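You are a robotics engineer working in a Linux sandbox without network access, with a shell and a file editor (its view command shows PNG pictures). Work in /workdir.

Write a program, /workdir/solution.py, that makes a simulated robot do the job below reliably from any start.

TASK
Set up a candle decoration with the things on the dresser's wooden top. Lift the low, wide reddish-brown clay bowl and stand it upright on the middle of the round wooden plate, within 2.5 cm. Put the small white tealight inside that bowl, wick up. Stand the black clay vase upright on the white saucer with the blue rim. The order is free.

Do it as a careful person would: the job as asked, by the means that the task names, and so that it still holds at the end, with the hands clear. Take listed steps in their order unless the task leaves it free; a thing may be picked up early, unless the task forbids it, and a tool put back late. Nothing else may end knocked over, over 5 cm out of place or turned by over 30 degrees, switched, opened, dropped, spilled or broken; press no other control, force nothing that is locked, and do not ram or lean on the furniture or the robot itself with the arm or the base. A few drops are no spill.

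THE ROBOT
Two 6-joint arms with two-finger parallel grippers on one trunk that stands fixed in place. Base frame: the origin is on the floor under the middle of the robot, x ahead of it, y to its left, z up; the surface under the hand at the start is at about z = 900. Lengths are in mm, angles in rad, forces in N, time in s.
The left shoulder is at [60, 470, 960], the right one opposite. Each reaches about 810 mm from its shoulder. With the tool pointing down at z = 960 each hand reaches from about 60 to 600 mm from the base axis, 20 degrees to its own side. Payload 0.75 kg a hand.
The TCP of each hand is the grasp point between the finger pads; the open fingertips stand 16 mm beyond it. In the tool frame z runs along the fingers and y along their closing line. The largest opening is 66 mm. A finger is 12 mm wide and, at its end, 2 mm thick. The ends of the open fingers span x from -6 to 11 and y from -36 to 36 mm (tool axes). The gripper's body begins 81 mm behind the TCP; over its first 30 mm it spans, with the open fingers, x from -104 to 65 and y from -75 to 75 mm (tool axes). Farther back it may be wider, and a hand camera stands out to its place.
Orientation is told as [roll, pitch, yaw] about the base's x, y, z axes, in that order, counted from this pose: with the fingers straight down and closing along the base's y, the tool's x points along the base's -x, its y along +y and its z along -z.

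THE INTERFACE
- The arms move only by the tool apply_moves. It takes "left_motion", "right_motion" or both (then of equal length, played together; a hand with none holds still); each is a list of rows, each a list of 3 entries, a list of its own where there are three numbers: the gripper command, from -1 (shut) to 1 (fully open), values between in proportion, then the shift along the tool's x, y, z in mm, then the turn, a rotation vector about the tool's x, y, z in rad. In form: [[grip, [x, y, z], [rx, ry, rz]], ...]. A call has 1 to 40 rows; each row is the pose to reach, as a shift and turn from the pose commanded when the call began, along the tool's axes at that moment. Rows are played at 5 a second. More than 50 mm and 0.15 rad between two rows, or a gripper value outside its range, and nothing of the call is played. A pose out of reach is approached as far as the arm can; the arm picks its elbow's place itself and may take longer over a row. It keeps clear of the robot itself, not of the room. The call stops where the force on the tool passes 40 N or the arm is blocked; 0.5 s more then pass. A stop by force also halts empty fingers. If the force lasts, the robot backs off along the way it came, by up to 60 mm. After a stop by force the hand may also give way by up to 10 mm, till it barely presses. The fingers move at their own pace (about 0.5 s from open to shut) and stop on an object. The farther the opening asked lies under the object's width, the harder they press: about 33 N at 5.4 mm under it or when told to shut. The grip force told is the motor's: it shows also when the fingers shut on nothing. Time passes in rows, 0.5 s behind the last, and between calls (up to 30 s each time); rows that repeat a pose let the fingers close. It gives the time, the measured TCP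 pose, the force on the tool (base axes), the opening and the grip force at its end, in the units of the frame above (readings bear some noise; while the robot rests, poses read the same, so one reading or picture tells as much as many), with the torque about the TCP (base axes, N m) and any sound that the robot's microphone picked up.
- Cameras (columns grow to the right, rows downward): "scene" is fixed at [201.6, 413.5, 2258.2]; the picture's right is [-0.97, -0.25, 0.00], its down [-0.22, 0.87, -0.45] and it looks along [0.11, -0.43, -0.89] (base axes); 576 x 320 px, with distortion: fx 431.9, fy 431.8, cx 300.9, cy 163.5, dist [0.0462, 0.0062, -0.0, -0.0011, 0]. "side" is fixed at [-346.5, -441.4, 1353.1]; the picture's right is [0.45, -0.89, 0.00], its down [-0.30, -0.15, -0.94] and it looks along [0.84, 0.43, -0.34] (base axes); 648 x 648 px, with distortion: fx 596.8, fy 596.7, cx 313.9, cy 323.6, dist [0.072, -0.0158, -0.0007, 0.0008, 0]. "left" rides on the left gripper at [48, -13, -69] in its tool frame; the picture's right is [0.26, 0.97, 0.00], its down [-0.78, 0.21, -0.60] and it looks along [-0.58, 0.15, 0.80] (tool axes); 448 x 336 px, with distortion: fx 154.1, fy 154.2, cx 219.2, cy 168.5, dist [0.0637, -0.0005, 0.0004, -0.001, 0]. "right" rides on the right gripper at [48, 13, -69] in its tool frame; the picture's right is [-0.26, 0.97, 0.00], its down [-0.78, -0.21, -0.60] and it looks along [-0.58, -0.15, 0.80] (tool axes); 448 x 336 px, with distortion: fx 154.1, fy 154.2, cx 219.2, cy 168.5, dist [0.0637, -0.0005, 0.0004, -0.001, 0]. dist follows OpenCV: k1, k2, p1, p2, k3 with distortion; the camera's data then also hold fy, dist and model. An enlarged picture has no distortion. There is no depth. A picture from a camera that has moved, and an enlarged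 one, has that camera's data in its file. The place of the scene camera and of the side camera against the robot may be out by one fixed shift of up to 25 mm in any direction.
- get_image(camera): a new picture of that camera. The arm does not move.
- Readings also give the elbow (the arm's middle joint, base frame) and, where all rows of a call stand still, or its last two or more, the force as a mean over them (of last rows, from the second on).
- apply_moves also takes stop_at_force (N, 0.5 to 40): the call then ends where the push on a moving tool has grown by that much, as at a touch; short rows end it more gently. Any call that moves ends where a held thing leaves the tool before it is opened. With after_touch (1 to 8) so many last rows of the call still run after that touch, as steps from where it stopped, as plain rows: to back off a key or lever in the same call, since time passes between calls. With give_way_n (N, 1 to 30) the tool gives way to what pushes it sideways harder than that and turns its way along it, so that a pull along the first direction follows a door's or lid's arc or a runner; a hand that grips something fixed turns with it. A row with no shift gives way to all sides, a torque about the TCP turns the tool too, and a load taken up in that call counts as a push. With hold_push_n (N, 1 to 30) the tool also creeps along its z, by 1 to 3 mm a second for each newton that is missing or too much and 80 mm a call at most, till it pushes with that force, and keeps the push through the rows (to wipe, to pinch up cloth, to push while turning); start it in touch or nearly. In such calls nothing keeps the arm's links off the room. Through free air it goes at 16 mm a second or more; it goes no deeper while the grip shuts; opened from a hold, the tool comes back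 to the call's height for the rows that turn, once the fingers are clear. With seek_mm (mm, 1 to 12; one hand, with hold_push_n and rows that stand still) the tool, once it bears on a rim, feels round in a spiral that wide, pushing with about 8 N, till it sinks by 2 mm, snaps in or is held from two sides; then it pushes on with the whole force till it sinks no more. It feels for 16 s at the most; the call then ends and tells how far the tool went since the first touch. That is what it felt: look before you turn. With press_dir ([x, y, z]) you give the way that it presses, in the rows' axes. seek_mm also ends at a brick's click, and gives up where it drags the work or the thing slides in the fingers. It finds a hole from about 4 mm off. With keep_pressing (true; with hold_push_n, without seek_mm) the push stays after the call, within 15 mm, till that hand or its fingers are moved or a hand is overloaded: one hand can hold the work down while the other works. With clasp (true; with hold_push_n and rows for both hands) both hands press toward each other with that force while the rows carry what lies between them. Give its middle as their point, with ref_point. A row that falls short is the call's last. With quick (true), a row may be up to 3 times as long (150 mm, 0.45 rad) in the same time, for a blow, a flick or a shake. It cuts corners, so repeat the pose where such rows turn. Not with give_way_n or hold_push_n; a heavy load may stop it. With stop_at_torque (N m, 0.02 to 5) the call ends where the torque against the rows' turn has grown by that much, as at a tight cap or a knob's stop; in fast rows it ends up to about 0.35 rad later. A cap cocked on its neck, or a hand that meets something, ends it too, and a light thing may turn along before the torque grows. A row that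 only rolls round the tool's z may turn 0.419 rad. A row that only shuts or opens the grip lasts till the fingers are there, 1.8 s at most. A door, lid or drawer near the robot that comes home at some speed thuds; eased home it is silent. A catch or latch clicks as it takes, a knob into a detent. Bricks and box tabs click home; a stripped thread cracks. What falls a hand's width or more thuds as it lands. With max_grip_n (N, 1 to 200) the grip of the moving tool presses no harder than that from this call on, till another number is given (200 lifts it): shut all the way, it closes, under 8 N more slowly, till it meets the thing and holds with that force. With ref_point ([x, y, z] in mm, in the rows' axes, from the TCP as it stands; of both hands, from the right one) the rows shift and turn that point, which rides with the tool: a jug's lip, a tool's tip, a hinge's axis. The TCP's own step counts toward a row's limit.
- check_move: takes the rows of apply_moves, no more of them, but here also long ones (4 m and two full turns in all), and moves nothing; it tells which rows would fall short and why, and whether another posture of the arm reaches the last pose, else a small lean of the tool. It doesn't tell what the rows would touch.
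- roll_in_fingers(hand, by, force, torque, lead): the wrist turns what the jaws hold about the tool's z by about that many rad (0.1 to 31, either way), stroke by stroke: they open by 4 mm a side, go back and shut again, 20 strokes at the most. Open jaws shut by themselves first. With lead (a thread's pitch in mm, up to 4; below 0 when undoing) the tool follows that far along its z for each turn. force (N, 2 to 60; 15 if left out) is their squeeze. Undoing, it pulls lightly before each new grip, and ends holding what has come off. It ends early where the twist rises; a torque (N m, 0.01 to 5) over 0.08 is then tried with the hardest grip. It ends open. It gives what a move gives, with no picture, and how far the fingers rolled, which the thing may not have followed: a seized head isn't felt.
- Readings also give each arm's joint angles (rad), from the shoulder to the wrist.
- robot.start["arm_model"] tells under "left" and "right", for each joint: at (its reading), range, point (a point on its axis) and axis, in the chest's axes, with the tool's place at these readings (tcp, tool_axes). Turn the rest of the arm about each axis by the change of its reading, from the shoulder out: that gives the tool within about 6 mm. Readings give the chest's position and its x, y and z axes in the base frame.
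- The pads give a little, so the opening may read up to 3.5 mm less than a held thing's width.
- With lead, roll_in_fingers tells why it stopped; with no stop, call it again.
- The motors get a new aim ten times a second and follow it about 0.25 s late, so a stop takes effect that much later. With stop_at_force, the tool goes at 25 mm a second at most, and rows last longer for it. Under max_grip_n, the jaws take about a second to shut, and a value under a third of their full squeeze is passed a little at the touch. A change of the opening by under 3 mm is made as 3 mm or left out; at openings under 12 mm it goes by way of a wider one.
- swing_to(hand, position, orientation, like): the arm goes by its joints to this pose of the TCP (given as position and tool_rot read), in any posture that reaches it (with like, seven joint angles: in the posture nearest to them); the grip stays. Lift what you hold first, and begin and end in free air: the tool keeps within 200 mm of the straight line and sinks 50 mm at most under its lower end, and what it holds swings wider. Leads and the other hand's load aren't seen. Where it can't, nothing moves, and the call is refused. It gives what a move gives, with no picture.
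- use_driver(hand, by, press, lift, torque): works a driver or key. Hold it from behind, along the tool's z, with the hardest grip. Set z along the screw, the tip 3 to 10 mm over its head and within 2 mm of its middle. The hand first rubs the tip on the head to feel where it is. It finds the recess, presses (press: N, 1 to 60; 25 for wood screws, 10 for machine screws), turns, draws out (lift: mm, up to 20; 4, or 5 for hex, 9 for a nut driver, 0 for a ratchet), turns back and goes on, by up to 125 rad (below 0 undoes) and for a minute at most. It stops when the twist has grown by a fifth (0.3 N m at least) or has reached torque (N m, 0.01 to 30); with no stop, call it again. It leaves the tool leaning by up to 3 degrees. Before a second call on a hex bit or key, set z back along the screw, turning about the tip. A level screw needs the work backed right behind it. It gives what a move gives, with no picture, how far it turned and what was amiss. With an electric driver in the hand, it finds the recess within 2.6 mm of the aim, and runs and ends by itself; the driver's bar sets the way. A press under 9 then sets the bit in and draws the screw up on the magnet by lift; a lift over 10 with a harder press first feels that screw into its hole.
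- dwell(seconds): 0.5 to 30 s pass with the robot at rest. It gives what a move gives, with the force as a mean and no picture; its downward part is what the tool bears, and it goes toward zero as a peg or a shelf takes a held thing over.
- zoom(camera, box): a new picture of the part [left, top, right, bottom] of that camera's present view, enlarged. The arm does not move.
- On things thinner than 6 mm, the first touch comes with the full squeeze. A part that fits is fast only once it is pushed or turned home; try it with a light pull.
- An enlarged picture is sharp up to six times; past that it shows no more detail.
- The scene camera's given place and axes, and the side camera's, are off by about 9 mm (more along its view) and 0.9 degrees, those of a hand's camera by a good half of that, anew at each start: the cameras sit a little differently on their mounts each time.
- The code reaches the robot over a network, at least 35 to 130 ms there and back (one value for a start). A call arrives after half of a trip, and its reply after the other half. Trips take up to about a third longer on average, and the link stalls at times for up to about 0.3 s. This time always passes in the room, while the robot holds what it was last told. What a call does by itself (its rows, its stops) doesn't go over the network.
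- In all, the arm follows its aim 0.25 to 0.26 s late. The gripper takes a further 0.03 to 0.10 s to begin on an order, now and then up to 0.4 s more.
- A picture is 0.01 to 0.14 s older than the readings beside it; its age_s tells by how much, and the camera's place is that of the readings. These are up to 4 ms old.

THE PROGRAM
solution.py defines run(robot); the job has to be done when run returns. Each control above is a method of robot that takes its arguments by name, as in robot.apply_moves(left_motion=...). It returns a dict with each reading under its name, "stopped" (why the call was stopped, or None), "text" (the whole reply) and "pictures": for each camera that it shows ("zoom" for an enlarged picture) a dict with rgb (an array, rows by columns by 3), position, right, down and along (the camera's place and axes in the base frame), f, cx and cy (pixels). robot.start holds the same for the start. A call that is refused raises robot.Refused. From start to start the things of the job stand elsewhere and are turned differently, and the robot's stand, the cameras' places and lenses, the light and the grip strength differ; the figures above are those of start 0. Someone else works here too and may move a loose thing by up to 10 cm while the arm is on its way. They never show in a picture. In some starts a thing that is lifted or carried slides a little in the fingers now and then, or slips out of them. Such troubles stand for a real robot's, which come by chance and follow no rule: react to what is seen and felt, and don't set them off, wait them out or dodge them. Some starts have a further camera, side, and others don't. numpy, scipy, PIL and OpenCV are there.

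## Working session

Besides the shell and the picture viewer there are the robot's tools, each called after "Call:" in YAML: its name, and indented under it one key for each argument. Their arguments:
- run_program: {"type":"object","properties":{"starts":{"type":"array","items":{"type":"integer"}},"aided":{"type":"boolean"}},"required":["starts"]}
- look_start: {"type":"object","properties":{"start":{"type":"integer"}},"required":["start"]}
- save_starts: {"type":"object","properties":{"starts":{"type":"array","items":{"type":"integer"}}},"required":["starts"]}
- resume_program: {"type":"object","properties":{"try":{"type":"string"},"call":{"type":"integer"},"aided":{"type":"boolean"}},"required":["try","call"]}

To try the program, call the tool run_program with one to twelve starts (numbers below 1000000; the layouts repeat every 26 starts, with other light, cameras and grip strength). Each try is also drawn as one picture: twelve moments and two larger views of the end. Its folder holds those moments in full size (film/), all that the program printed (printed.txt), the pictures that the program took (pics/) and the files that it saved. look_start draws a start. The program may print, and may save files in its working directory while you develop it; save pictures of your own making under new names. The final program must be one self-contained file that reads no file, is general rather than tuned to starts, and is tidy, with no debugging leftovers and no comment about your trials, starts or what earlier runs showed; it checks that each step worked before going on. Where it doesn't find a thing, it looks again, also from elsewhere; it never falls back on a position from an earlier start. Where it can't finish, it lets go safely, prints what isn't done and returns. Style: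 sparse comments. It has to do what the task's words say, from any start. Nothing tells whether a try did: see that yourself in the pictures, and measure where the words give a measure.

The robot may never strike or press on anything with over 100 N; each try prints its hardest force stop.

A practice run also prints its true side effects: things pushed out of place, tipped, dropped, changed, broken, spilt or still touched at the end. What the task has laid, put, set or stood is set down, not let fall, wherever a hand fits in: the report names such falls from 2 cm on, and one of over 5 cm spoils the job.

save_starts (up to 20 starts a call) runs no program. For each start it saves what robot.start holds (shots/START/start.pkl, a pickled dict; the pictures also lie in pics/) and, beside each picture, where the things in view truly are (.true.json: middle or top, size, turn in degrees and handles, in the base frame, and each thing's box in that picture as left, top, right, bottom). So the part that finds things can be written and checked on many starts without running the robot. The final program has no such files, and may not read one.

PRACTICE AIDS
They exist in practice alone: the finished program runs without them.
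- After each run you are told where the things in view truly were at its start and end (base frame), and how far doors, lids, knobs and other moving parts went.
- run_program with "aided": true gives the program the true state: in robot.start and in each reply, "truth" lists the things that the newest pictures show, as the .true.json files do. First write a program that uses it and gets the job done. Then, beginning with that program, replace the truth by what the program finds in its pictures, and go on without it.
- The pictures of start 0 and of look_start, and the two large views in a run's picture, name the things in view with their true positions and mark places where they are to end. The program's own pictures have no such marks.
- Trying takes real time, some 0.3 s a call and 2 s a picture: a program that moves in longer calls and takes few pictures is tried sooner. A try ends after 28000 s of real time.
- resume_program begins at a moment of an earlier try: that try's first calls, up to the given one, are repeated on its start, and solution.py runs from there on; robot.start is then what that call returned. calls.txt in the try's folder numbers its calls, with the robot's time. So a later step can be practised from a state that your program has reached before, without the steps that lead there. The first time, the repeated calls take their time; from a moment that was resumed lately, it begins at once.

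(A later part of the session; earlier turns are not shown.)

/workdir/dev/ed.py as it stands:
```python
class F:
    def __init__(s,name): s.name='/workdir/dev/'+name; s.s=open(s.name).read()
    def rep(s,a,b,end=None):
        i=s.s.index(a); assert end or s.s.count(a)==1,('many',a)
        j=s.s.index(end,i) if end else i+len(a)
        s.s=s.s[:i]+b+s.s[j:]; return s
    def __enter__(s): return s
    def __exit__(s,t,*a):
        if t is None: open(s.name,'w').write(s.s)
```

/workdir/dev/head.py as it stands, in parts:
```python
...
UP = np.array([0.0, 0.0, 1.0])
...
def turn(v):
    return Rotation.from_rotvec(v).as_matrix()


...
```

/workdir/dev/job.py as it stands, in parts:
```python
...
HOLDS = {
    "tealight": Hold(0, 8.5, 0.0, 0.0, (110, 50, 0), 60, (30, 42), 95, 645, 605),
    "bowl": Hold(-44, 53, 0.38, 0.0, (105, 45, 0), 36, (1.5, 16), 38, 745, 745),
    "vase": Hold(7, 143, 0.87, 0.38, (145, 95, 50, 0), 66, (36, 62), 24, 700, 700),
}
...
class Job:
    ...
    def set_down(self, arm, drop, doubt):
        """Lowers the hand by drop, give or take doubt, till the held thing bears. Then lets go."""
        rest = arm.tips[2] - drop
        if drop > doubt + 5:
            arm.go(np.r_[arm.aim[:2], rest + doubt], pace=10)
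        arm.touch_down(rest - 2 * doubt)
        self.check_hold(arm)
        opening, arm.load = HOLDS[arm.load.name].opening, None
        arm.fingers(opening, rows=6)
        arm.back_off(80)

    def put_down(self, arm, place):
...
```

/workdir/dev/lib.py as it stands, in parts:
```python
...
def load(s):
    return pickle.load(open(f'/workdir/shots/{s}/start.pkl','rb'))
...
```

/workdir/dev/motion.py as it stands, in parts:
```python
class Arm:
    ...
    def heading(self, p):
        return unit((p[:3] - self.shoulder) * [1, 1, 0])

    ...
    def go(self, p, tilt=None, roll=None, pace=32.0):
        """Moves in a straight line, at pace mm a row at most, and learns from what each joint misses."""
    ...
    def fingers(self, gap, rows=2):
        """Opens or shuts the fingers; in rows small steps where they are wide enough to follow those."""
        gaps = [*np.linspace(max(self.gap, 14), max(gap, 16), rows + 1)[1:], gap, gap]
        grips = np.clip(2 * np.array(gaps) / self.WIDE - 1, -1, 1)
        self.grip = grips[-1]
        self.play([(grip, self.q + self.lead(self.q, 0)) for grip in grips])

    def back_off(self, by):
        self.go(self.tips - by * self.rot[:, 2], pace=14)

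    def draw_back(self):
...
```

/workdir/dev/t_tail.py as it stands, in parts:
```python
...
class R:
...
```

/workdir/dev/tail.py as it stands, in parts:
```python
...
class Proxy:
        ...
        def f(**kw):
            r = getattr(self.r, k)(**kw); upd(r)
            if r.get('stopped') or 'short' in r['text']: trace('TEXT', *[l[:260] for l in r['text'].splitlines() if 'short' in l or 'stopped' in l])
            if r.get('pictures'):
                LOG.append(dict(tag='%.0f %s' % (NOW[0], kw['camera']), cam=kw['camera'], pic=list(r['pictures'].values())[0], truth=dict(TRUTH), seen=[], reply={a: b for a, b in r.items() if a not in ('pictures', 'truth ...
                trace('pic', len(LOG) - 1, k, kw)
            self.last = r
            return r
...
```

```bash
cd /workdir && cat dev/vision.py dev/tail.py; cat dev/build.sh
```

```text
class Shape:
    """A round thing: its (radius, height) profile, the colour steps at its outline and rings, its body colour.

    A colour step weighs the logarithms of red, green and blue so that inside less outside is 1 or more."""

    def __init__(self, profile, outline, rings, body):
        self.profile = np.array(profile, float)
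        self.radius, self.height = self.profile.max(0)
        self.outline, self.rings, self.body = outline, rings, body

    def silhouette(self, eye, count):
        r, z = np.r_[[[0, 0]], self.profile, [[0, self.height]]].T
        lean = np.diff(r) / np.maximum(np.diff(z), 1e-6)
        graze = np.arccos(np.clip((r[:-1] + lean * (eye[2] - z[:-1])) / (norm(eye[:2]) + 1e-6), -1, 1))
        path = np.c_[np.repeat(r, 2)[1:-1], np.repeat(z, 2)[1:-1], np.repeat(graze, 2)]
        d = np.diff(path, axis=0)
        grazed = (path[1:, 2] % np.pi > 0) | (d[:, 2] != 0)
        lengths = (np.hypot(d[:, 0], d[:, 1]) + path[1:, 0] * abs(d[:, 2])) * grazed
        ends = np.cumsum(lengths)
        s = (np.arange(count // 2) + 0.5) * ends[-1] / (count // 2)
        i = np.searchsorted(ends, s)
        u = 1 - (ends[i] - s) / (lengths[i] + 1e-9)
        r, z, a = np.tile((path[i] + (u[:, None] + [[[0]], [[1e-3]]]) * d[i]).transpose(2, 0, 1), 2)
        a = np.arctan2(eye[1], eye[0]) + a * np.repeat([1, -1], len(s))
        X, ahead = np.stack([r * np.cos(a), r * np.sin(a), z], -1)
        T, ray = unit(ahead - X), unit(X - eye)
        N = unit(np.cross(ray, T))
        N *= np.sign(np.sum(N * (X - self.height / 2 * UP), 1))[:, None]
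        Q = X[:, None] + ray[:, None] * np.arange(-150, 150, 3.0)[:, None]
        wall = np.interp(Q[..., 2], *self.profile.T[::-1], left=0, right=0)
        free = (np.hypot(Q[..., 0], Q[..., 1]) > wall - 0.5).all(1)
        return X[free], T[free], N[free]

    def edges(self, eye, count=100):
        """Edge points as seen from eye, with their tangents, outward directions and colour steps."""
        parts = [(*self.silhouette(eye, count), self.outline)] if self.outline else []
        a = np.linspace(0, 2 * np.pi, count, endpoint=False)
        out = np.c_[np.cos(a), np.sin(a), 0 * a]
        lip = self.profile[-1, 0] - 2.7
        for r, z, step in self.rings:
            X = r * out + z * UP
            at_top = X + (eye - X) * (self.height - z) / max(eye[2] - z, 1)
            behind_lip = np.hypot(*at_top.T[:2]) > lip
            X[behind_lip] = lip * out[behind_lip] + self.height * UP
            free = np.sum(out * unit(eye - X), 1) > (-0.45 if self.outline else -1)
            parts.append((X[free], np.cross(UP, out[free]), out[free], step))
        return [np.concatenate([np.broadcast_to(part[k], part[0].shape) for part in parts]) for k in range(4)]


def white(r, g, b):
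    return (b > 0.6) & (b - r > 0.4) & (b - r < 1.35) & (b - g < 0.7)


def black(r, g, b):
    return (g < 0.55) & (b - r > 0.4) & (b - r < 1.45)


def clay(r, g, b):
    return (r - g > -0.25) & (0.65 * r - 1.65 * g + b > 0.05)


SHAPES = {
    "tealight": Shape([(19, 0), (19, 16)], (-0.4, 0, 1.3), [], white),
    "saucer": Shape([(40, 0), (62.6, 16)], (-1.2, 0, 1.8), [], white),
    "plate": Shape([(114, 0), (114, 16)], None, [(94.7, 16, (5, 0, 0)), (100.5, 16, (-5, 0, 0))], None),
    "bowl": Shape([(34, 0), (50.5, 20.7), (53, 28.3), (51.9, 38.2), (46.5, 50.3), (52.2, 66.5)], (5, -13, 8),
                  [(41, 51, (-1, -1.5, 0))], clay),
    "vase": Shape([(27, 0), (45.5, 78), (25.3, 148), (31, 186)], (-2.5, 0, 1.5), [], black),
}
SHADED_TEALIGHT = Shape(SHAPES["tealight"].profile, (-2, 7, -4), [], None)


class Sighting:
    """A thing's foot and axes, how much of its edge lies in the picture, and how much of that fits."""

    def __init__(self, place, axes=UPRIGHT, shown=1.0, fitting=1.0):
        self.place, self.axes, self.shown, self.fitting = place, axes, shown, fitting
        self.score = fitting * shown / (0.6 * shown + 0.4)
        self.lean = norm(axes[:2, 2])


class View:
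    """One picture with its camera. Its colours are logarithms, counted from those of the wood."""

    def __init__(self, picture):
        self.eye = np.array(picture["position"], float)
        self.axes = np.array([picture[k] for k in ("right", "down", "along")], float).T
        self.f = np.array([picture["f"], picture.get("fy", picture["f"])])
        self.centre = np.array([picture["cx"], picture["cy"]])
        self.dist = picture.get("dist", [0] * 5)
        logs = np.log(cv2.GaussianBlur(np.float32(picture["rgb"]), (0, 0), 0.7) + 10)
        wood = (logs[..., 0] - logs[..., 1] > 0.3) & (logs[..., 1] - logs[..., 2] > 0.15)
        self.size = np.array(logs.shape[1::-1])
        self.logs = logs - np.median(logs[wood] if wood.any() else logs[0], 0)

    def project(self, X):
        c = (X - self.eye) @ self.axes
        depth = np.maximum(c[..., 2], 0.2 * np.hypot(c[..., 0], c[..., 1]) + 1e-6)
        x, y = c[..., 0] / depth, c[..., 1] / depth
        k1, k2, p1, p2, _ = self.dist
        r2 = np.minimum(x * x + y * y, 3.5)
        gain = 1 + r2 * (k1 + k2 * r2) + 2 * (p1 * y + p2 * x)
        return np.stack([x * gain + p2 * r2, y * gain + p1 * r2], -1) * self.f + self.centre

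    def hide(self, X):
        cv2.fillConvexPoly(self.logs, cv2.convexHull(np.int32(np.round(self.project(X)))), (np.nan,) * 3)

    def hide_thing(self, shape, seen):
        X, _, N = shape.silhouette((self.eye - seen.place) @ seen.axes, 60)
        self.hide(seen.place + (X + N) @ seen.axes.T)

    def sample(self, X):
        return cv2.remap(self.logs, np.float32(self.project(X)), None, cv2.INTER_LINEAR, borderValue=(np.nan,) * 3)

    def box(self, X):
        """The part of the picture to enlarge so as to show the points X."""
        uv = np.clip(self.project(X), 0, self.size)
        half = self.size * np.clip((np.ptp(uv, axis=0) / self.size).max(), 0.2, 1) / 2
        middle = np.clip((uv.min(0) + uv.max(0)) / 2, half, self.size - half)
        return [int(round(v)) for v in np.r_[middle - half, middle + half]]

    def pixel(self, p):
        return norm(p - self.eye) / self.f[0]

    def search(self, shape, near, span):
        """The likeliest few places for the foot of shape, up to span from near along each axis."""
        grid = [step * np.arange(-(half // step), half // step + 1) for half, step in zip(span, (4, 4, 12))]
        places = near + np.reshape(np.meshgrid(*grid), (3, -1)).T
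        places = places[np.linalg.norm(places + shape.height * UP - self.eye, axis=1) > shape.radius + 30]
        eyes = self.eye - places
        away, bearing = np.hypot(*eyes.T[:2]), np.arctan2(eyes[:, 1], eyes[:, 0])
        group = np.round(np.arctan2(eyes[:, 2], away) / 0.06)
        scores = np.zeros(len(places))
        for g in np.unique(group):
            k = np.flatnonzero(group == g)
            X, _, N, W = shape.edges(np.array([away[k].mean(), 0, eyes[k, 2].mean()]), 28)
            reach = max(3.2, self.pixel(places[k[0]]))
            for part in np.array_split(k, len(k) // 2000 + 1):
                spin = turn(np.outer(-bearing[part], UP))
                inside, outside = (self.sample(places[part, None] + (X + s * N) @ spin) for s in (-reach, reach))
                gain = np.clip(np.einsum("ijk,jk->ij", inside - outside, W), -1, 1)
                scores[part] = np.nansum(gain, 1) / (0.6 * np.isfinite(gain).sum(1) + 0.4 * len(X))
        best = []
        for _ in range(4):
            best.append(places[scores.argmax()])
            scores[np.hypot(*(places - best[-1]).T[:2]) < 25] = -1
        return best

    def align(self, edges, place, axes, slack, reach):
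        """Shifts and turns a model, each way by about its slack at most, till its edges lie on the picture's."""
        pixel, change, prior = self.pixel(place), np.zeros(6), np.diag(4 / np.square(slack))
        pace = 0.3 * max(pixel, 0.8)
        kernel = np.clip(np.arange(6, -7, -1) / 3, -1, 1) / 5
        for width in reach * np.array([1, 0.7, 0.5, 0.35, 0.25, 0.25]) + pixel:
            p, R = place + change[:3], turn(change[3:]) @ axes
            *model, W = edges((self.eye - p) @ R)
            X, T, N = (A @ R.T for A in model)
            if len(X) < 8:
                return Sighting(place, axes, 0.0, 0.0)
            s = pace * np.arange(-6 - width // pace, 7 + width // pace)
            across = (p + X)[:, None] + s[:, None] * N[:, None]
            line = np.einsum("ijk,ik->ij", sum(self.sample(across + t * pace * T[:, None]) for t in (-4, 0, 4)) / 3, W)
            step = np.lib.stride_tricks.sliding_window_view(line, len(kernel), 1) @ kernel
            shown = np.isfinite(step).all(1)
            step, s = np.nan_to_num(step), s[6:-6]
            strength = step.max(1) * shown
            peak = np.maximum(step - 0.7 * strength[:, None], 0) * (abs(s - s[step.argmax(1), None]) < 6 * pace)
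            offset = peak @ s / (peak.sum(1) + 1e-9)
            trust = np.clip((strength - 0.3) / 0.4, 0, 1)
            m = unit(np.cross(p + X + offset[:, None] * N - self.eye, T))
            J, miss = np.c_[m, np.cross(X, m)], offset * np.sum(m * N, 1)
            sigma, move = max(width / 4, 0.5), np.zeros(6)
            for _ in range(5):
                w = trust / (sigma ** 2 + (miss - J @ move) ** 2 / 2)
                move = np.linalg.solve(J.T @ (w[:, None] * J) + prior, J.T @ (w * miss) - prior @ change)
            change += move
        fits = trust * (abs(miss - J @ move) < 1.2 + 0.4 * pixel)
        self.debug = p + X, fits, shown
        return Sighting(place + change[:3], turn(change[3:]) @ axes, shown.mean(), fits.sum() / max(shown.sum(), 1))

    def fit(self, shape, place, axes=UPRIGHT, rise=25.0, lean=0.1):
        seen = self.align(shape.edges, place, axes, [30, 30, rise, lean, lean, 1e-4], min(9.0, shape.radius / 3))
        if shape.body:
            middle = shape.height / 2 * UP
            X = shape.silhouette((self.eye - seen.place) @ seen.axes, 60)[0] - middle
            colours = self.sample(seen.place + (middle + np.multiply.outer([0.3, 0.55, 0.8], X)) @ seen.axes.T)
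            seen.score *= min(1.4 * shape.body(*colours.T).sum() / max(np.isfinite(colours[..., 0]).sum(), 1), 1)
        seen.debug = self.debug
        return seen

    def find(self, shape, near, span, axes=UPRIGHT, **slack):
        fits = [self.fit(shape, p, axes, **slack) for p in [near] + self.search(shape, near, span)]
        for seen in fits:
            seen.score *= abs(seen.place[2] - near[2]) < span[2] + 30
        return max(fits, key=lambda seen: seen.score)


def finger(sign, gap):
    """Corners of one finger's cross-sections, along the tool's axes from the place between the tips."""
    sections = [(0, -4.8, 4.8, 0.2, 2), (-46, -21.7, 14.2, 4.7, 21.3), (-62, -29.5, 20.5, 6, 27), (-80, -29.5, 20.5, 0, 30)]
    return np.array([[(x, sign * (gap / 2 + y), z) for x, y in ((x0, y0), (x1, y0), (x1, y1), (x0, y1))]
                     for z, x0, x1, y0, y1 in sections])


def finger_edges(eye, gap):
    parts = []
    for sign in (-1, 1):
        tip, root = finger(sign, gap)[:2]
        for a, b in [*zip(tip, 0.2 * tip + 0.8 * root), *zip(tip, np.roll(tip, 1, 0))]:
            n = unit(np.cross(a - eye, b - a))
            sides = (np.r_[tip, root] - a) @ n
            if sides.min() > -0.05 or sides.max() < 0.05:
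                for u in np.arange(0.7, norm(b - a), 1.8):
                    parts.append((a + u * unit(b - a), unit(b - a), -n * np.sign(sides.sum()), (-2.5, 0, 2)))
    return np.array(parts, float).transpose(1, 0, 2)


def find_fingers(view, pos, rot, gap):
    """Where the picture shows the fingertips, near the pose that the arm reads."""
    X, _, N, W = finger_edges((view.eye - pos) @ rot, gap)
    shifts = np.mgrid[-14:15:2, -14:15:2, -14:15:2].reshape(3, -1).T
    inside, outside = (view.sample(pos + (shifts[:, None] + X + s * N) @ rot.T) for s in (-1.2, 1.2))
    scores = np.clip(np.nan_to_num((inside - outside) @ W[0]), -1, 1).mean(1) - 2e-4 * (shifts ** 2).sum(1)
    start = pos + rot @ shifts[scores.argmax()]
    return view.align(lambda eye: finger_edges(eye, gap), start, rot, [8, 8, 8, 1e-3, 1e-3, 1e-3], 2.0)


import pickle, traceback
np.set_printoptions(precision=1, suppress=True, linewidth=200)
LOG, TRUTH, NOW = [], {}, [0.0]
LONG = {'clay bowl': 'bowl', 'black clay vase': 'vase', 'wooden plate': 'plate', 'tealight': 'tealight', 'saucer': 'saucer'}
OUT = open('trace.txt', 'w')
def trace(*a):
    print('%6.1f' % NOW[0], *a, file=OUT, flush=True)
def upd(r):
    NOW[0] = r.get('time', NOW[0])
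    for t in r.get('truth', []):
        if t['name'] in LONG and 'centre' in t:
            n = LONG[t['name']]; s = (t['centre'], t['tilt'], t['foot_top_z'])
            if n not in TRUTH or norm(np.subtract(TRUTH[n][0], s[0])) > 1.5 or abs(TRUTH[n][1] - s[1]) > 1: trace('      true', n, *s)
            TRUTH[n] = s
class Proxy:
    def __init__(self, robot):
        self.r, self.start, self.Refused = robot, robot.start, robot.Refused; upd(robot.start)
    def __getattr__(self, k):
        def f(**kw):
            r = getattr(self.r, k)(**kw); upd(r)
            if r.get('stopped') or 'short' in r['text']: trace('TEXT', *[l[:260] for l in r['text'].splitlines() if 'short' in l or 'stopped' in l])
            if r.get('pictures'):
                LOG.append(dict(tag='%.0f %s' % (NOW[0], kw['camera']), cam=kw['camera'], pic=list(r['pictures'].values())[0], truth=dict(TRUTH), seen=[], reply={a: b for a, b in r.items() if a not in ('pictures', 'truth', 'text')}))
                trace('pic', len(LOG) - 1, k, kw)
            self.last = r
            return r
        return f
def patch(cls, name, after):
    old = getattr(cls, name)
    def new(self, *a, **k):
        r = old(self, *a, **k); after(self, r, *a, **k); return r
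    setattr(cls, name, new)
def _seen(view, r, shape, *a, **k):
    n = ([m for m in SHAPES if SHAPES[m] is shape] + ['tealight'])[0]; t = TRUTH.get(n)
    LOG[-1]['seen'].append((n, r.place.copy(), r.axes.copy(), r.score, (view.project(r.debug[0]), *r.debug[1:]), view.eye.copy(), view.axes.copy())); LOG[-1]['cam_pose'] = view.eye.copy(), view.axes.copy()
    trace('   seen', n, r.place, 'lean', np.degrees(rotvec(r.axes))[:2], 'shown %.2f fit %.2f score %.2f' % (r.shown, r.fitting, r.score), 'err', r.place - np.r_[t[0][:2], t[2][0]] if t else '')
_fit, _find = View.fit, View.find
def _find2(self, *a, **k):
    View.fit = _fit
    try: return _find(self, *a, **k)
    finally: View.fit = _fit2
View.find = _find2
patch(View, 'find', _seen); patch(View, 'fit', _seen); _fit2 = View.fit
patch(Arm, 'move', lambda a, r, *x, **k: trace('go', a.side[0], a.aim, 'tilt %.0f roll %.0f w %.0f' % (np.degrees(a.least_tilt(a.aim, a.tilt, a.roll)), np.degrees(a.roll), norm(a.wrist(a.tips, a.rot))), 'miss', a.aim - a.tips, 'F %.0f' % norm(a.reply[a.side + '_contact_force']), 'gap', a.gap, 'learnt', np.round(1e3 * a.learnt[[0, 2]]).astype(int).tolist(), 'way', r.astype(int).tolist(), 'missed', np.round(1e3 * (a.joints(a.aim, a.attitude(a.aim, a.tilt, a.roll)) - a.q)).astype(int).tolist(), 'q', np.round(a.q, 2).tolist(), a.load and a.load.name))
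patch(Arm, 'touch_down', lambda a, r, low: trace('touch', a.side[0], a.tips, 'lowest %.1f' % low, 'F', np.round(a.reply[a.side + '_contact_force'])))
patch(Arm, 'fingers', lambda a, r, g, **k: trace('fingers', a.side[0], round(g, 1), '->', a.gap, a.robot.last[a.side + '_finger_force'], 'miss', a.aim - a.tips))
patch(Arm, 'calibrate', lambda a, r, v: trace('mount', a.side, a.mount[0], round(a.mount_score, 2)))
def before(cls, name):
    old = getattr(cls, name)
    def new(self, *a, **k):
        trace('##', name, *[getattr(x, 'side', x) for x in a if not isinstance(x, (Sighting, View))]); return old(self, *a, **k)
    setattr(cls, name, new)
for _n in ('survey', 'take', 'put_down', 'put_in_bowl', 'stand', 'set_down', 'recover'): before(Job, _n)
patch(Arm, 'level', lambda a, r, s, h: trace('      level', a.side[0], r, 'skew', np.degrees(rotvec(a.skew)), 'raised %.1f' % a.raised))
_look = Arm.look
def _look2(self, *a):
    v = _look(self, *a); LOG[-1].update(hidden=np.packbits(np.isnan(v.logs[..., 0])), tips=self.tips.copy(), rot=self.rot.copy(), gap=self.gap, pose0=(v.eye.copy(), v.axes.copy()), load=self.load and self.load.name); return v
Arm.look = _look2
class Abort(BaseException): pass
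MAX_SETBACKS, MAX_TIME, COUNT = 4, 520, [0]
_recover = Job.recover
def _recover2(self):
    COUNT[0] += 1
    if COUNT[0] >= MAX_SETBACKS or NOW[0] > MAX_TIME: raise Abort
    _recover(self)
Job.recover = _recover2
_init = Setback.__init__
Setback.__init__ = lambda self, *a: (trace('SETBACK', *a), _init(self, *a))[1]
_work = Job.work
def _work2(self):
    try: _work(self)
    except Exception: trace(traceback.format_exc()); print(traceback.format_exc()[-600:]); raise Abort
Job.work = _work2
patch(Job, 'survey', lambda j, r: trace('SURVEYED', sorted(j.done), {n: np.round(p).astype(int).tolist() for n, p in j.places.items()}))
_run = run
def run(robot):
    try: (EXPERIMENT if 'EXPERIMENT' in globals() else _run)(Proxy(robot))
    except Abort: print('aborted')
    except Exception: trace(traceback.format_exc()); print(traceback.format_exc()[-600:])
    finally: pickle.dump(LOG, open('log.pkl', 'wb')); print('end', NOW[0])
#!/bin/bash
cd /workdir/dev
cat head.py vision.py motion.py job.py > /workdir/solution.py
for f in "$@"; do cat $f >> /workdir/solution.py; done
python -m py_compile /workdir/solution.py && wc -l /workdir/solution.py
```

```bash
cd /workdir/dev && python - <<'EOF'
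from ed import F
with F('motion.py') as f:
    f.rep('''        gaps = [*np.linspace(max(self.gap, 14), max(gap, 16), rows + 1)[1:], gap, gap]
''','''        gaps = [*np.linspace(max(self.gap, 14), np.clip(gap, 16, max(self.WIDE - 7, self.gap)), rows + 1)[1:], gap, gap]
''')
    f.rep('''    def back_off(self, by):
        self.go(self.tips - by * self.rot[:, 2], pace=14)
''','''    def back_off(self, by, slant=0.0):
        along = turn(slant * np.cross(self.heading(self.tips), UP)) @ self.rot[:, 2]
        self.go(self.tips - by * along, pace=14)
''')
with F('job.py') as f:
    f.rep('''        opening, arm.load = HOLDS[arm.load.name].opening, None
        arm.fingers(opening, rows=6)
        arm.back_off(80)
''','''        hold, arm.load = HOLDS[arm.load.name], None
        arm.fingers(hold.opening, rows=6)
        arm.back_off(80, hold.slant)
''')
EOF
python - <<'EOF'
import numpy as np
from scipy.spatial.transform import Rotation as R
h=np.array([1.,0,0]);UP=np.array([0,0,1.])
z=np.array([np.sin(.87),0,-np.cos(.87)])
a=R.from_rotvec(.38*np.cross(h,UP)).as_matrix()@z
print(z,a,np.arcsin(a[0]))
EOF
./build.sh tail.py && python t_tail.py 2>&1 | tail -3
```

```text
[ 0.76432894  0.         -0.64482655] [ 0.94898462  0.         -0.31532236] 1.25
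1064 /workdir/solution.py
the tealight is not where it was
aborted
end 24
```

Call:
run_program:
  starts: [7,10,12,14,15,16]
  aided: true

```text
start 7: the program ran to its end; ended at 260 s after 149 calls; force stops 0; side effects: none; picture: runs/018_start7/film.png
truly, at the start (base frame, mm): clay bowl middle [463.0, 164.0, 934.0], turned 72.0 degrees; wooden plate middle [572.0, -50.0, 908.0], turned -90.0 degrees; tealight middle [356.0, 128.0, 908.0], turned 160.0 degrees; clay bowl top [463.0, 164.0, 905.0], turned 72.0 degrees; black clay vase middle [562.0, -310.0, 993.0], turned -90.0 degrees; saucer middle [365.0, -83.0, 908.0], turned 17.0 degrees; spare mate gourd middle [548.0, -118.0, 1363.0], turned -90.0 degrees; coin middle [432.0, -350.0, 901.0], turned -90.0 degrees; spare mate gourd middle [545.0, -17.0, 1363.0], turned -89.0 degrees; clay jug middle [564.0, 105.0, 1394.0], turned -90.0 degrees; coin middle [452.0, -385.0, 901.0], turned -90.0 degrees; felt polishing block middle [512.0, 370.0, 917.0], turned -90.0 degrees; dresser top drawer middle [447.0, -60.0, 747.0], slid to 0.0 (shut 0.0, open 310.0); coin middle [432.0, -420.0, 901.0], turned -90.0 degrees
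truly, at the end (base frame, mm): clay bowl middle [575.0, -53.0, 950.0], turned 70.0 degrees; wooden plate middle [572.0, -50.0, 908.0], turned -90.0 degrees; tealight middle [579.0, -56.0, 929.0], turned 126.0 degrees; clay bowl top [575.0, -53.0, 921.0], turned 70.0 degrees; black clay vase middle [362.0, -81.0, 997.0], turned -58.0 degrees; saucer middle [365.0, -83.0, 908.0], turned 17.0 degrees; coin middle [432.0, -420.0, 901.0], turned -90.0 degrees; coin middle [452.0, -455.0, 901.0], turned -90.0 degrees; coin middle [432.0, -350.0, 901.0], turned -90.0 degrees; coin middle [452.0, -385.0, 901.0], turned -90.0 degrees; felt polishing block middle [512.0, 370.0, 917.0], turned -90.0 degrees; button tin lid middle [608.0, -500.0, 1024.0], turned to -0.0 degrees (shut 0.0, open 100.0)
truly, parts that move: dresser top drawer slides from 0 (shut) to 310 (open) mm: 0 at the start, 0 to 0 on the way, 0 at the end; radio volume knob turns from 0 (shut) to 270 (open) degrees: 0 at the start, 0 to 0 on the way, 0 at the end; radio tuning knob turns from 0 (shut) to 270 (open) degrees: 0 at the start, 0 to 0 on the way, 0 at the end; button tin lid turns from 0 (shut) to 100 (open) degrees: -0 at the start, -0 to -0 on the way, -0 at the end; dresser third drawer slides from 0 (shut) to 310 (open) mm: 0 at the start, 0 to 0 on the way, 0 at the end; coin tin lid turns from 0 (shut) to 100 (open) degrees: -0 at the start, -0 to -0 on the way, -0 at the end
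can't get the tealight over the bowl
end 259.8

start 10: the program ran to its end; ended at 293 s after 167 calls; force stops 0; side effects: none; picture: runs/018_start10/film.png
truly, at the start (base frame, mm): clay bowl middle [504.0, 82.0, 934.0], turned -119.0 degrees; wooden plate middle [560.0, -156.0, 908.0], turned -90.0 degrees; tealight middle [394.0, -182.0, 908.0], turned 25.0 degrees; clay bowl top [504.0, 82.0, 905.0], turned -119.0 degrees; black clay vase middle [516.0, -486.0, 993.0], turned 103.0 degrees; saucer middle [420.0, -306.0, 908.0], turned -90.0 degrees; radio volume knob middle [554.0, 448.0, 956.0], turned to 0.0 degrees (shut 0.0, open 270.0); radio middle [612.0, 492.0, 996.0], turned -98.0 degrees; radio tuning knob middle [547.0, 402.0, 956.0], turned to 0.0 degrees (shut 0.0, open 270.0); coin middle [420.0, -456.0, 901.0], turned -90.0 degrees; coin middle [440.0, -491.0, 901.0], turned -90.0 degrees; coin middle [420.0, -526.0, 901.0], turned -90.0 degrees; coffee cup middle [602.0, -390.0, 1345.0], turned -90.0 degrees; spare mate gourd middle [598.0, -118.0, 1363.0], turned -90.0 degrees; coin middle [440.0, -561.0, 901.0], turned -90.0 degrees; felt polishing block middle [500.0, 264.0, 917.0], turned -90.0 degrees
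truly, at the end (base frame, mm): clay bowl middle [561.0, -159.0, 950.0], turned -126.0 degrees; wooden plate middle [560.0, -156.0, 908.0], turned -90.0 degrees; tealight middle [563.0, -149.0, 929.0], turned 95.0 degrees; clay bowl top [561.0, -159.0, 921.0], turned -126.0 degrees; black clay vase middle [414.0, -300.0, 997.0], turned 139.0 degrees; saucer middle [420.0, -306.0, 908.0], turned -90.0 degrees; coin middle [420.0, -456.0, 901.0], turned -90.0 degrees; coin middle [420.0, -526.0, 901.0], turned -90.0 degrees; coin middle [440.0, -491.0, 901.0], turned -90.0 degrees; coin middle [440.0, -561.0, 901.0], turned -90.0 degrees; radio tuning knob middle [547.0, 402.0, 956.0], turned to 0.0 degrees (shut 0.0, open 270.0); radio volume knob middle [554.0, 448.0, 956.0], turned to 0.0 degrees (shut 0.0, open 270.0); felt polishing block middle [500.0, 264.0, 917.0], turned -90.0 degrees; radio middle [612.0, 492.0, 996.0], turned -98.0 degrees
truly, parts that move: radio volume knob turns from 0 (shut) to 270 (open) degrees: 0 at the start, 0 to 0 on the way, 0 at the end; radio tuning knob turns from 0 (shut) to 270 (open) degrees: 0 at the start, 0 to 0 on the way, 0 at the end; button tin lid turns from 0 (shut) to 100 (open) degrees: -0 at the start, -0 to -0 on the way, -0 at the end; dresser top drawer slides from 0 (shut) to 310 (open) mm: 0 at the start, 0 to 0 on the way, 0 at the end; dresser third drawer slides from 0 (shut) to 310 (open) mm: 0 at the start, 0 to 0 on the way, 0 at the end; coin tin lid turns from 0 (shut) to 100 (open) degrees: -0 at the start, -0 to -0 on the way, -0 at the end
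the tealight is not where it was
the vase slid in the fingers
end 292.4

start 12: the program ran to its end; ended at 158 s after 91 calls; force stops 0; side effects: none; picture: runs/018_start12/film.png
truly, at the start (base frame, mm): clay bowl middle [470.0, 198.0, 934.0], turned 41.0 degrees; wooden plate middle [596.0, -27.0, 908.0], turned 13.0 degrees; tealight middle [325.0, 117.0, 908.0], turned -124.0 degrees; clay bowl top [470.0, 198.0, 905.0], turned 41.0 degrees; black clay vase middle [493.0, -267.0, 993.0], turned 113.0 degrees; saucer middle [351.0, -250.0, 908.0], turned -179.0 degrees; radio volume knob middle [504.0, 548.0, 956.0], turned to 0.0 degrees (shut 0.0, open 270.0); radio middle [562.0, 592.0, 996.0], turned -98.0 degrees; radio tuning knob middle [497.0, 502.0, 956.0], turned to 0.0 degrees (shut 0.0, open 270.0); coin middle [370.0, -356.0, 901.0], turned -90.0 degrees; spare mate gourd middle [548.0, -68.0, 1363.0], turned -90.0 degrees; coin middle [390.0, -391.0, 901.0], turned -90.0 degrees; spare mate gourd middle [545.0, 33.0, 1363.0], turned -89.0 degrees; coin middle [370.0, -426.0, 901.0], turned -90.0 degrees; coffee cup middle [552.0, -340.0, 1345.0], turned -90.0 degrees; felt polishing block middle [450.0, 364.0, 917.0], turned -90.0 degrees
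truly, at the end (base frame, mm): clay bowl middle [588.0, -23.0, 950.0], turned 39.0 degrees; wooden plate middle [596.0, -27.0, 908.0], turned 13.0 degrees; tealight middle [578.0, -19.0, 929.0], turned -114.0 degrees; clay bowl top [588.0, -23.0, 921.0], turned 39.0 degrees; black clay vase middle [344.0, -245.0, 997.0], turned 126.0 degrees; saucer middle [351.0, -250.0, 908.0], turned -179.0 degrees; coin middle [370.0, -426.0, 901.0], turned -90.0 degrees; coin middle [390.0, -461.0, 901.0], turned -90.0 degrees; coin middle [370.0, -356.0, 901.0], turned -90.0 degrees; coin middle [390.0, -391.0, 901.0], turned -90.0 degrees; radio tuning knob middle [497.0, 502.0, 956.0], turned to 0.0 degrees (shut 0.0, open 270.0); felt polishing block middle [450.0, 364.0, 917.0], turned -90.0 degrees; radio volume knob middle [504.0, 548.0, 956.0], turned to 0.0 degrees (shut 0.0, open 270.0); coffee cup middle [553.0, -456.0, 1345.0], turned -91.0 degrees; radio middle [562.0, 592.0, 996.0], turned -98.0 degrees; coffee cup middle [552.0, -570.0, 1345.0], turned -90.0 degrees
truly, parts that move: radio volume knob turns from 0 (shut) to 270 (open) degrees: 0 at the start, 0 to 0 on the way, 0 at the end; radio tuning knob turns from 0 (shut) to 270 (open) degrees: 0 at the start, 0 to 0 on the way, 0 at the end; button tin lid turns from 0 (shut) to 100 (open) degrees: -0 at the start, -0 to -0 on the way, -0 at the end; dresser top drawer slides from 0 (shut) to 310 (open) mm: 0 at the start, 0 to 0 on the way, 0 at the end; dresser third drawer slides from 0 (shut) to 310 (open) mm: 0 at the start, 0 to 0 on the way, 0 at the end; coin tin lid turns from 0 (shut) to 100 (open) degrees: -0 at the start, -0 to -0 on the way, -0 at the end
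end 158.3

start 14: the program ran to its end; ended at 308 s after 157 calls; force stops 0; side effects: none; picture: runs/018_start14/film.png
truly, at the start (base frame, mm): clay bowl middle [466.0, 148.0, 934.0], turned -162.0 degrees; wooden plate middle [510.0, -84.0, 908.0], turned -90.0 degrees; tealight middle [291.0, -72.0, 908.0], turned -145.0 degrees; clay bowl top [466.0, 148.0, 905.0], turned -162.0 degrees; black clay vase middle [477.0, -385.0, 993.0], turned 47.0 degrees; saucer middle [370.0, -234.0, 908.0], turned -90.0 degrees; radio tuning knob middle [497.0, 474.0, 956.0], turned to 0.0 degrees (shut 0.0, open 270.0); radio volume knob middle [504.0, 520.0, 956.0], turned to 0.0 degrees (shut 0.0, open 270.0); radio middle [562.0, 564.0, 996.0], turned -98.0 degrees; felt polishing block middle [450.0, 336.0, 917.0], turned -90.0 degrees; coin middle [370.0, -384.0, 901.0], turned -90.0 degrees; coin middle [390.0, -419.0, 901.0], turned -90.0 degrees; wine tumbler middle [556.0, 524.0, 1359.0], turned -72.0 degrees; coin middle [370.0, -454.0, 901.0], turned -90.0 degrees; wine tumbler middle [558.0, 617.0, 1359.0], turned -110.0 degrees; coin middle [390.0, -489.0, 901.0], turned -90.0 degrees
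truly, at the end (base frame, mm): clay bowl middle [514.0, -83.0, 950.0], turned 177.0 degrees; wooden plate middle [510.0, -84.0, 908.0], turned -90.0 degrees; tealight middle [513.0, -74.0, 929.0], turned -142.0 degrees; clay bowl top [514.0, -83.0, 921.0], turned 177.0 degrees; black clay vase middle [364.0, -233.0, 997.0], turned 71.0 degrees; saucer middle [370.0, -234.0, 908.0], turned -90.0 degrees; coin middle [370.0, -454.0, 901.0], turned -90.0 degrees; coin middle [370.0, -384.0, 901.0], turned -90.0 degrees; coin middle [390.0, -489.0, 901.0], turned -90.0 degrees; coin middle [390.0, -419.0, 901.0], turned -90.0 degrees; radio tuning knob middle [497.0, 474.0, 956.0], turned to 0.0 degrees (shut 0.0, open 270.0); radio volume knob middle [504.0, 520.0, 956.0], turned to 0.0 degrees (shut 0.0, open 270.0); felt polishing block middle [450.0, 336.0, 917.0], turned -90.0 degrees; radio middle [562.0, 564.0, 996.0], turned -98.0 degrees; coffee cup middle [553.0, -456.0, 1345.0], turned -91.0 degrees; wine tumbler middle [556.0, 524.0, 1359.0], turned -72.0 degrees
truly, parts that move: radio tuning knob turns from 0 (shut) to 270 (open) degrees: 0 at the start, 0 to 0 on the way, 0 at the end; radio volume knob turns from 0 (shut) to 270 (open) degrees: 0 at the start, 0 to 0 on the way, 0 at the end; button tin lid turns from 0 (shut) to 100 (open) degrees: -0 at the start, -0 to -0 on the way, -0 at the end; dresser top drawer slides from 0 (shut) to 310 (open) mm: 0 at the start, 0 to 0 on the way, 0 at the end; coin tin lid turns from 0 (shut) to 100 (open) degrees: -0 at the start, -0 to -0 on the way, -0 at the end; dresser third drawer slides from 0 (shut) to 310 (open) mm: 0 at the start, 0 to 0 on the way, 0 at the end
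the tealight is not in the fingers
the bowl is not where it was
end 307.7

start 15: the program ran to its end; ended at 215 s after 89 calls; force stops 0; side effects: tealight is still touched; picture: runs/018_start15/film.png
truly, at the start (base frame, mm): clay bowl middle [372.0, 145.0, 934.0], turned 173.0 degrees; wooden plate middle [625.0, 61.0, 908.0], turned 51.0 degrees; tealight middle [412.0, -34.0, 908.0], turned 52.0 degrees; clay bowl top [372.0, 145.0, 905.0], turned 173.0 degrees; black clay vase middle [530.0, -432.0, 993.0], turned -171.0 degrees; saucer middle [421.0, -259.0, 908.0], turned -80.0 degrees; coin middle [420.0, -359.0, 901.0], turned -90.0 degrees; coin middle [440.0, -394.0, 901.0], turned -90.0 degrees; coin middle [420.0, -429.0, 901.0], turned -90.0 degrees; coin middle [440.0, -464.0, 901.0], turned -90.0 degrees; spare mate gourd middle [598.0, -68.0, 1363.0], turned -90.0 degrees; spare mate gourd middle [595.0, 33.0, 1363.0], turned -89.0 degrees; felt polishing block middle [500.0, 361.0, 917.0], turned -90.0 degrees; coffee cup middle [602.0, -340.0, 1345.0], turned -90.0 degrees; dresser top drawer middle [497.0, -10.0, 747.0], slid to 0.0 (shut 0.0, open 310.0)
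truly, at the end (base frame, mm): clay bowl middle [372.0, 145.0, 934.0], turned 173.0 degrees; wooden plate middle [625.0, 61.0, 908.0], turned 51.0 degrees; tealight middle [372.0, 143.0, 1007.0], turned 34.0 degrees; clay bowl top [372.0, 145.0, 905.0], turned 173.0 degrees; black clay vase middle [530.0, -432.0, 993.0], turned -171.0 degrees; saucer middle [421.0, -259.0, 908.0], turned -80.0 degrees; felt polishing block middle [500.0, 361.0, 917.0], turned -90.0 degrees; coin middle [420.0, -429.0, 901.0], turned -90.0 degrees; dresser top drawer middle [497.0, -10.0, 747.0], slid to 0.0 (shut 0.0, open 310.0); coin middle [440.0, -464.0, 901.0], turned -90.0 degrees; coin middle [420.0, -359.0, 901.0], turned -90.0 degrees; coin middle [440.0, -394.0, 901.0], turned -90.0 degrees; open tin of wax middle [660.0, 361.0, 911.0], turned -90.0 degrees; spare mate gourd middle [595.0, 33.0, 1363.0], turned -89.0 degrees
truly, parts that move: dresser top drawer slides from 0 (shut) to 310 (open) mm: 0 at the start, 0 to 0 on the way, 0 at the end; radio tuning knob turns from 0 (shut) to 270 (open) degrees: 0 at the start, 0 to 0 on the way, 0 at the end; radio volume knob turns from 0 (shut) to 270 (open) degrees: 0 at the start, 0 to 0 on the way, 0 at the end; dresser third drawer slides from 0 (shut) to 310 (open) mm: 0 at the start, 0 to 0 on the way, 0 at the end
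the tealight is not in the fingers
the bowl is not where it was
the bowl is not where it was
the bowl is not where it was
aborted
end 214.8

start 16: the program ran to its end; ended at 243 s after 140 calls; force stops 0; side effects: none; picture: runs/018_start16/film.png
truly, at the start (base frame, mm): clay bowl middle [353.0, 76.0, 934.0], turned -46.0 degrees; wooden plate middle [510.0, -222.0, 908.0], turned -90.0 degrees; tealight middle [355.0, -220.0, 908.0], turned 179.0 degrees; clay bowl top [353.0, 76.0, 905.0], turned -46.0 degrees; black clay vase middle [467.0, -545.0, 993.0], turned -63.0 degrees; saucer middle [370.0, -372.0, 908.0], turned -90.0 degrees; coin middle [370.0, -522.0, 901.0], turned -90.0 degrees; coffee cup middle [553.0, -506.0, 1345.0], turned -91.0 degrees; coffee cup middle [552.0, -390.0, 1345.0], turned -90.0 degrees; coin middle [390.0, -557.0, 901.0], turned -90.0 degrees; radio volume knob middle [504.0, 382.0, 956.0], turned to 0.0 degrees (shut 0.0, open 270.0); coin middle [370.0, -592.0, 901.0], turned -90.0 degrees; button tin lid middle [608.0, -500.0, 1024.0], turned to -0.0 degrees (shut 0.0, open 100.0); radio tuning knob middle [497.0, 336.0, 956.0], turned to 0.0 degrees (shut 0.0, open 270.0); radio middle [562.0, 426.0, 996.0], turned -98.0 degrees; wine tumbler middle [556.0, 474.0, 1359.0], turned -72.0 degrees
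truly, at the end (base frame, mm): clay bowl middle [515.0, -227.0, 950.0], turned -61.0 degrees; wooden plate middle [510.0, -222.0, 908.0], turned -90.0 degrees; tealight middle [525.0, -224.0, 929.0], turned -172.0 degrees; clay bowl top [515.0, -227.0, 921.0], turned -61.0 degrees; black clay vase middle [367.0, -363.0, 997.0], turned -33.0 degrees; saucer middle [370.0, -372.0, 908.0], turned -90.0 degrees; coin middle [370.0, -522.0, 901.0], turned -90.0 degrees; coin middle [370.0, -592.0, 901.0], turned -90.0 degrees; coin middle [390.0, -557.0, 901.0], turned -90.0 degrees; coin middle [390.0, -627.0, 901.0], turned -90.0 degrees; radio volume knob middle [504.0, 382.0, 956.0], turned to 0.0 degrees (shut 0.0, open 270.0); radio tuning knob middle [497.0, 336.0, 956.0], turned to 0.0 degrees (shut 0.0, open 270.0); radio middle [562.0, 426.0, 996.0], turned -98.0 degrees; coffee cup middle [553.0, -506.0, 1345.0], turned -91.0 degrees; wine tumbler middle [556.0, 474.0, 1359.0], turned -72.0 degrees; coffee cup middle [552.0, -390.0, 1345.0], turned -90.0 degrees
truly, parts that move: radio volume knob turns from 0 (shut) to 270 (open) degrees: 0 at the start, 0 to 0 on the way, 0 at the end; button tin lid turns from 0 (shut) to 100 (open) degrees: -0 at the start, -0 to -0 on the way, -0 at the end; radio tuning knob turns from 0 (shut) to 270 (open) degrees: 0 at the start, 0 to 0 on the way, 0 at the end; coin tin lid turns from 0 (shut) to 100 (open) degrees: -0 at the start, -0 to -0 on the way, -0 at the end; dresser top drawer slides from 0 (shut) to 310 (open) mm: 0 at the start, 0 to 0 on the way, 0 at the end; dresser third drawer slides from 0 (shut) to 310 (open) mm: 0 at the start, 0 to 0 on the way, 0 at the end; sweet tin lid turns from 0 (shut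) to 100 (open) degrees: -0 at the start, -0 to -0 on the way, -0 at the end
end 240.1
```

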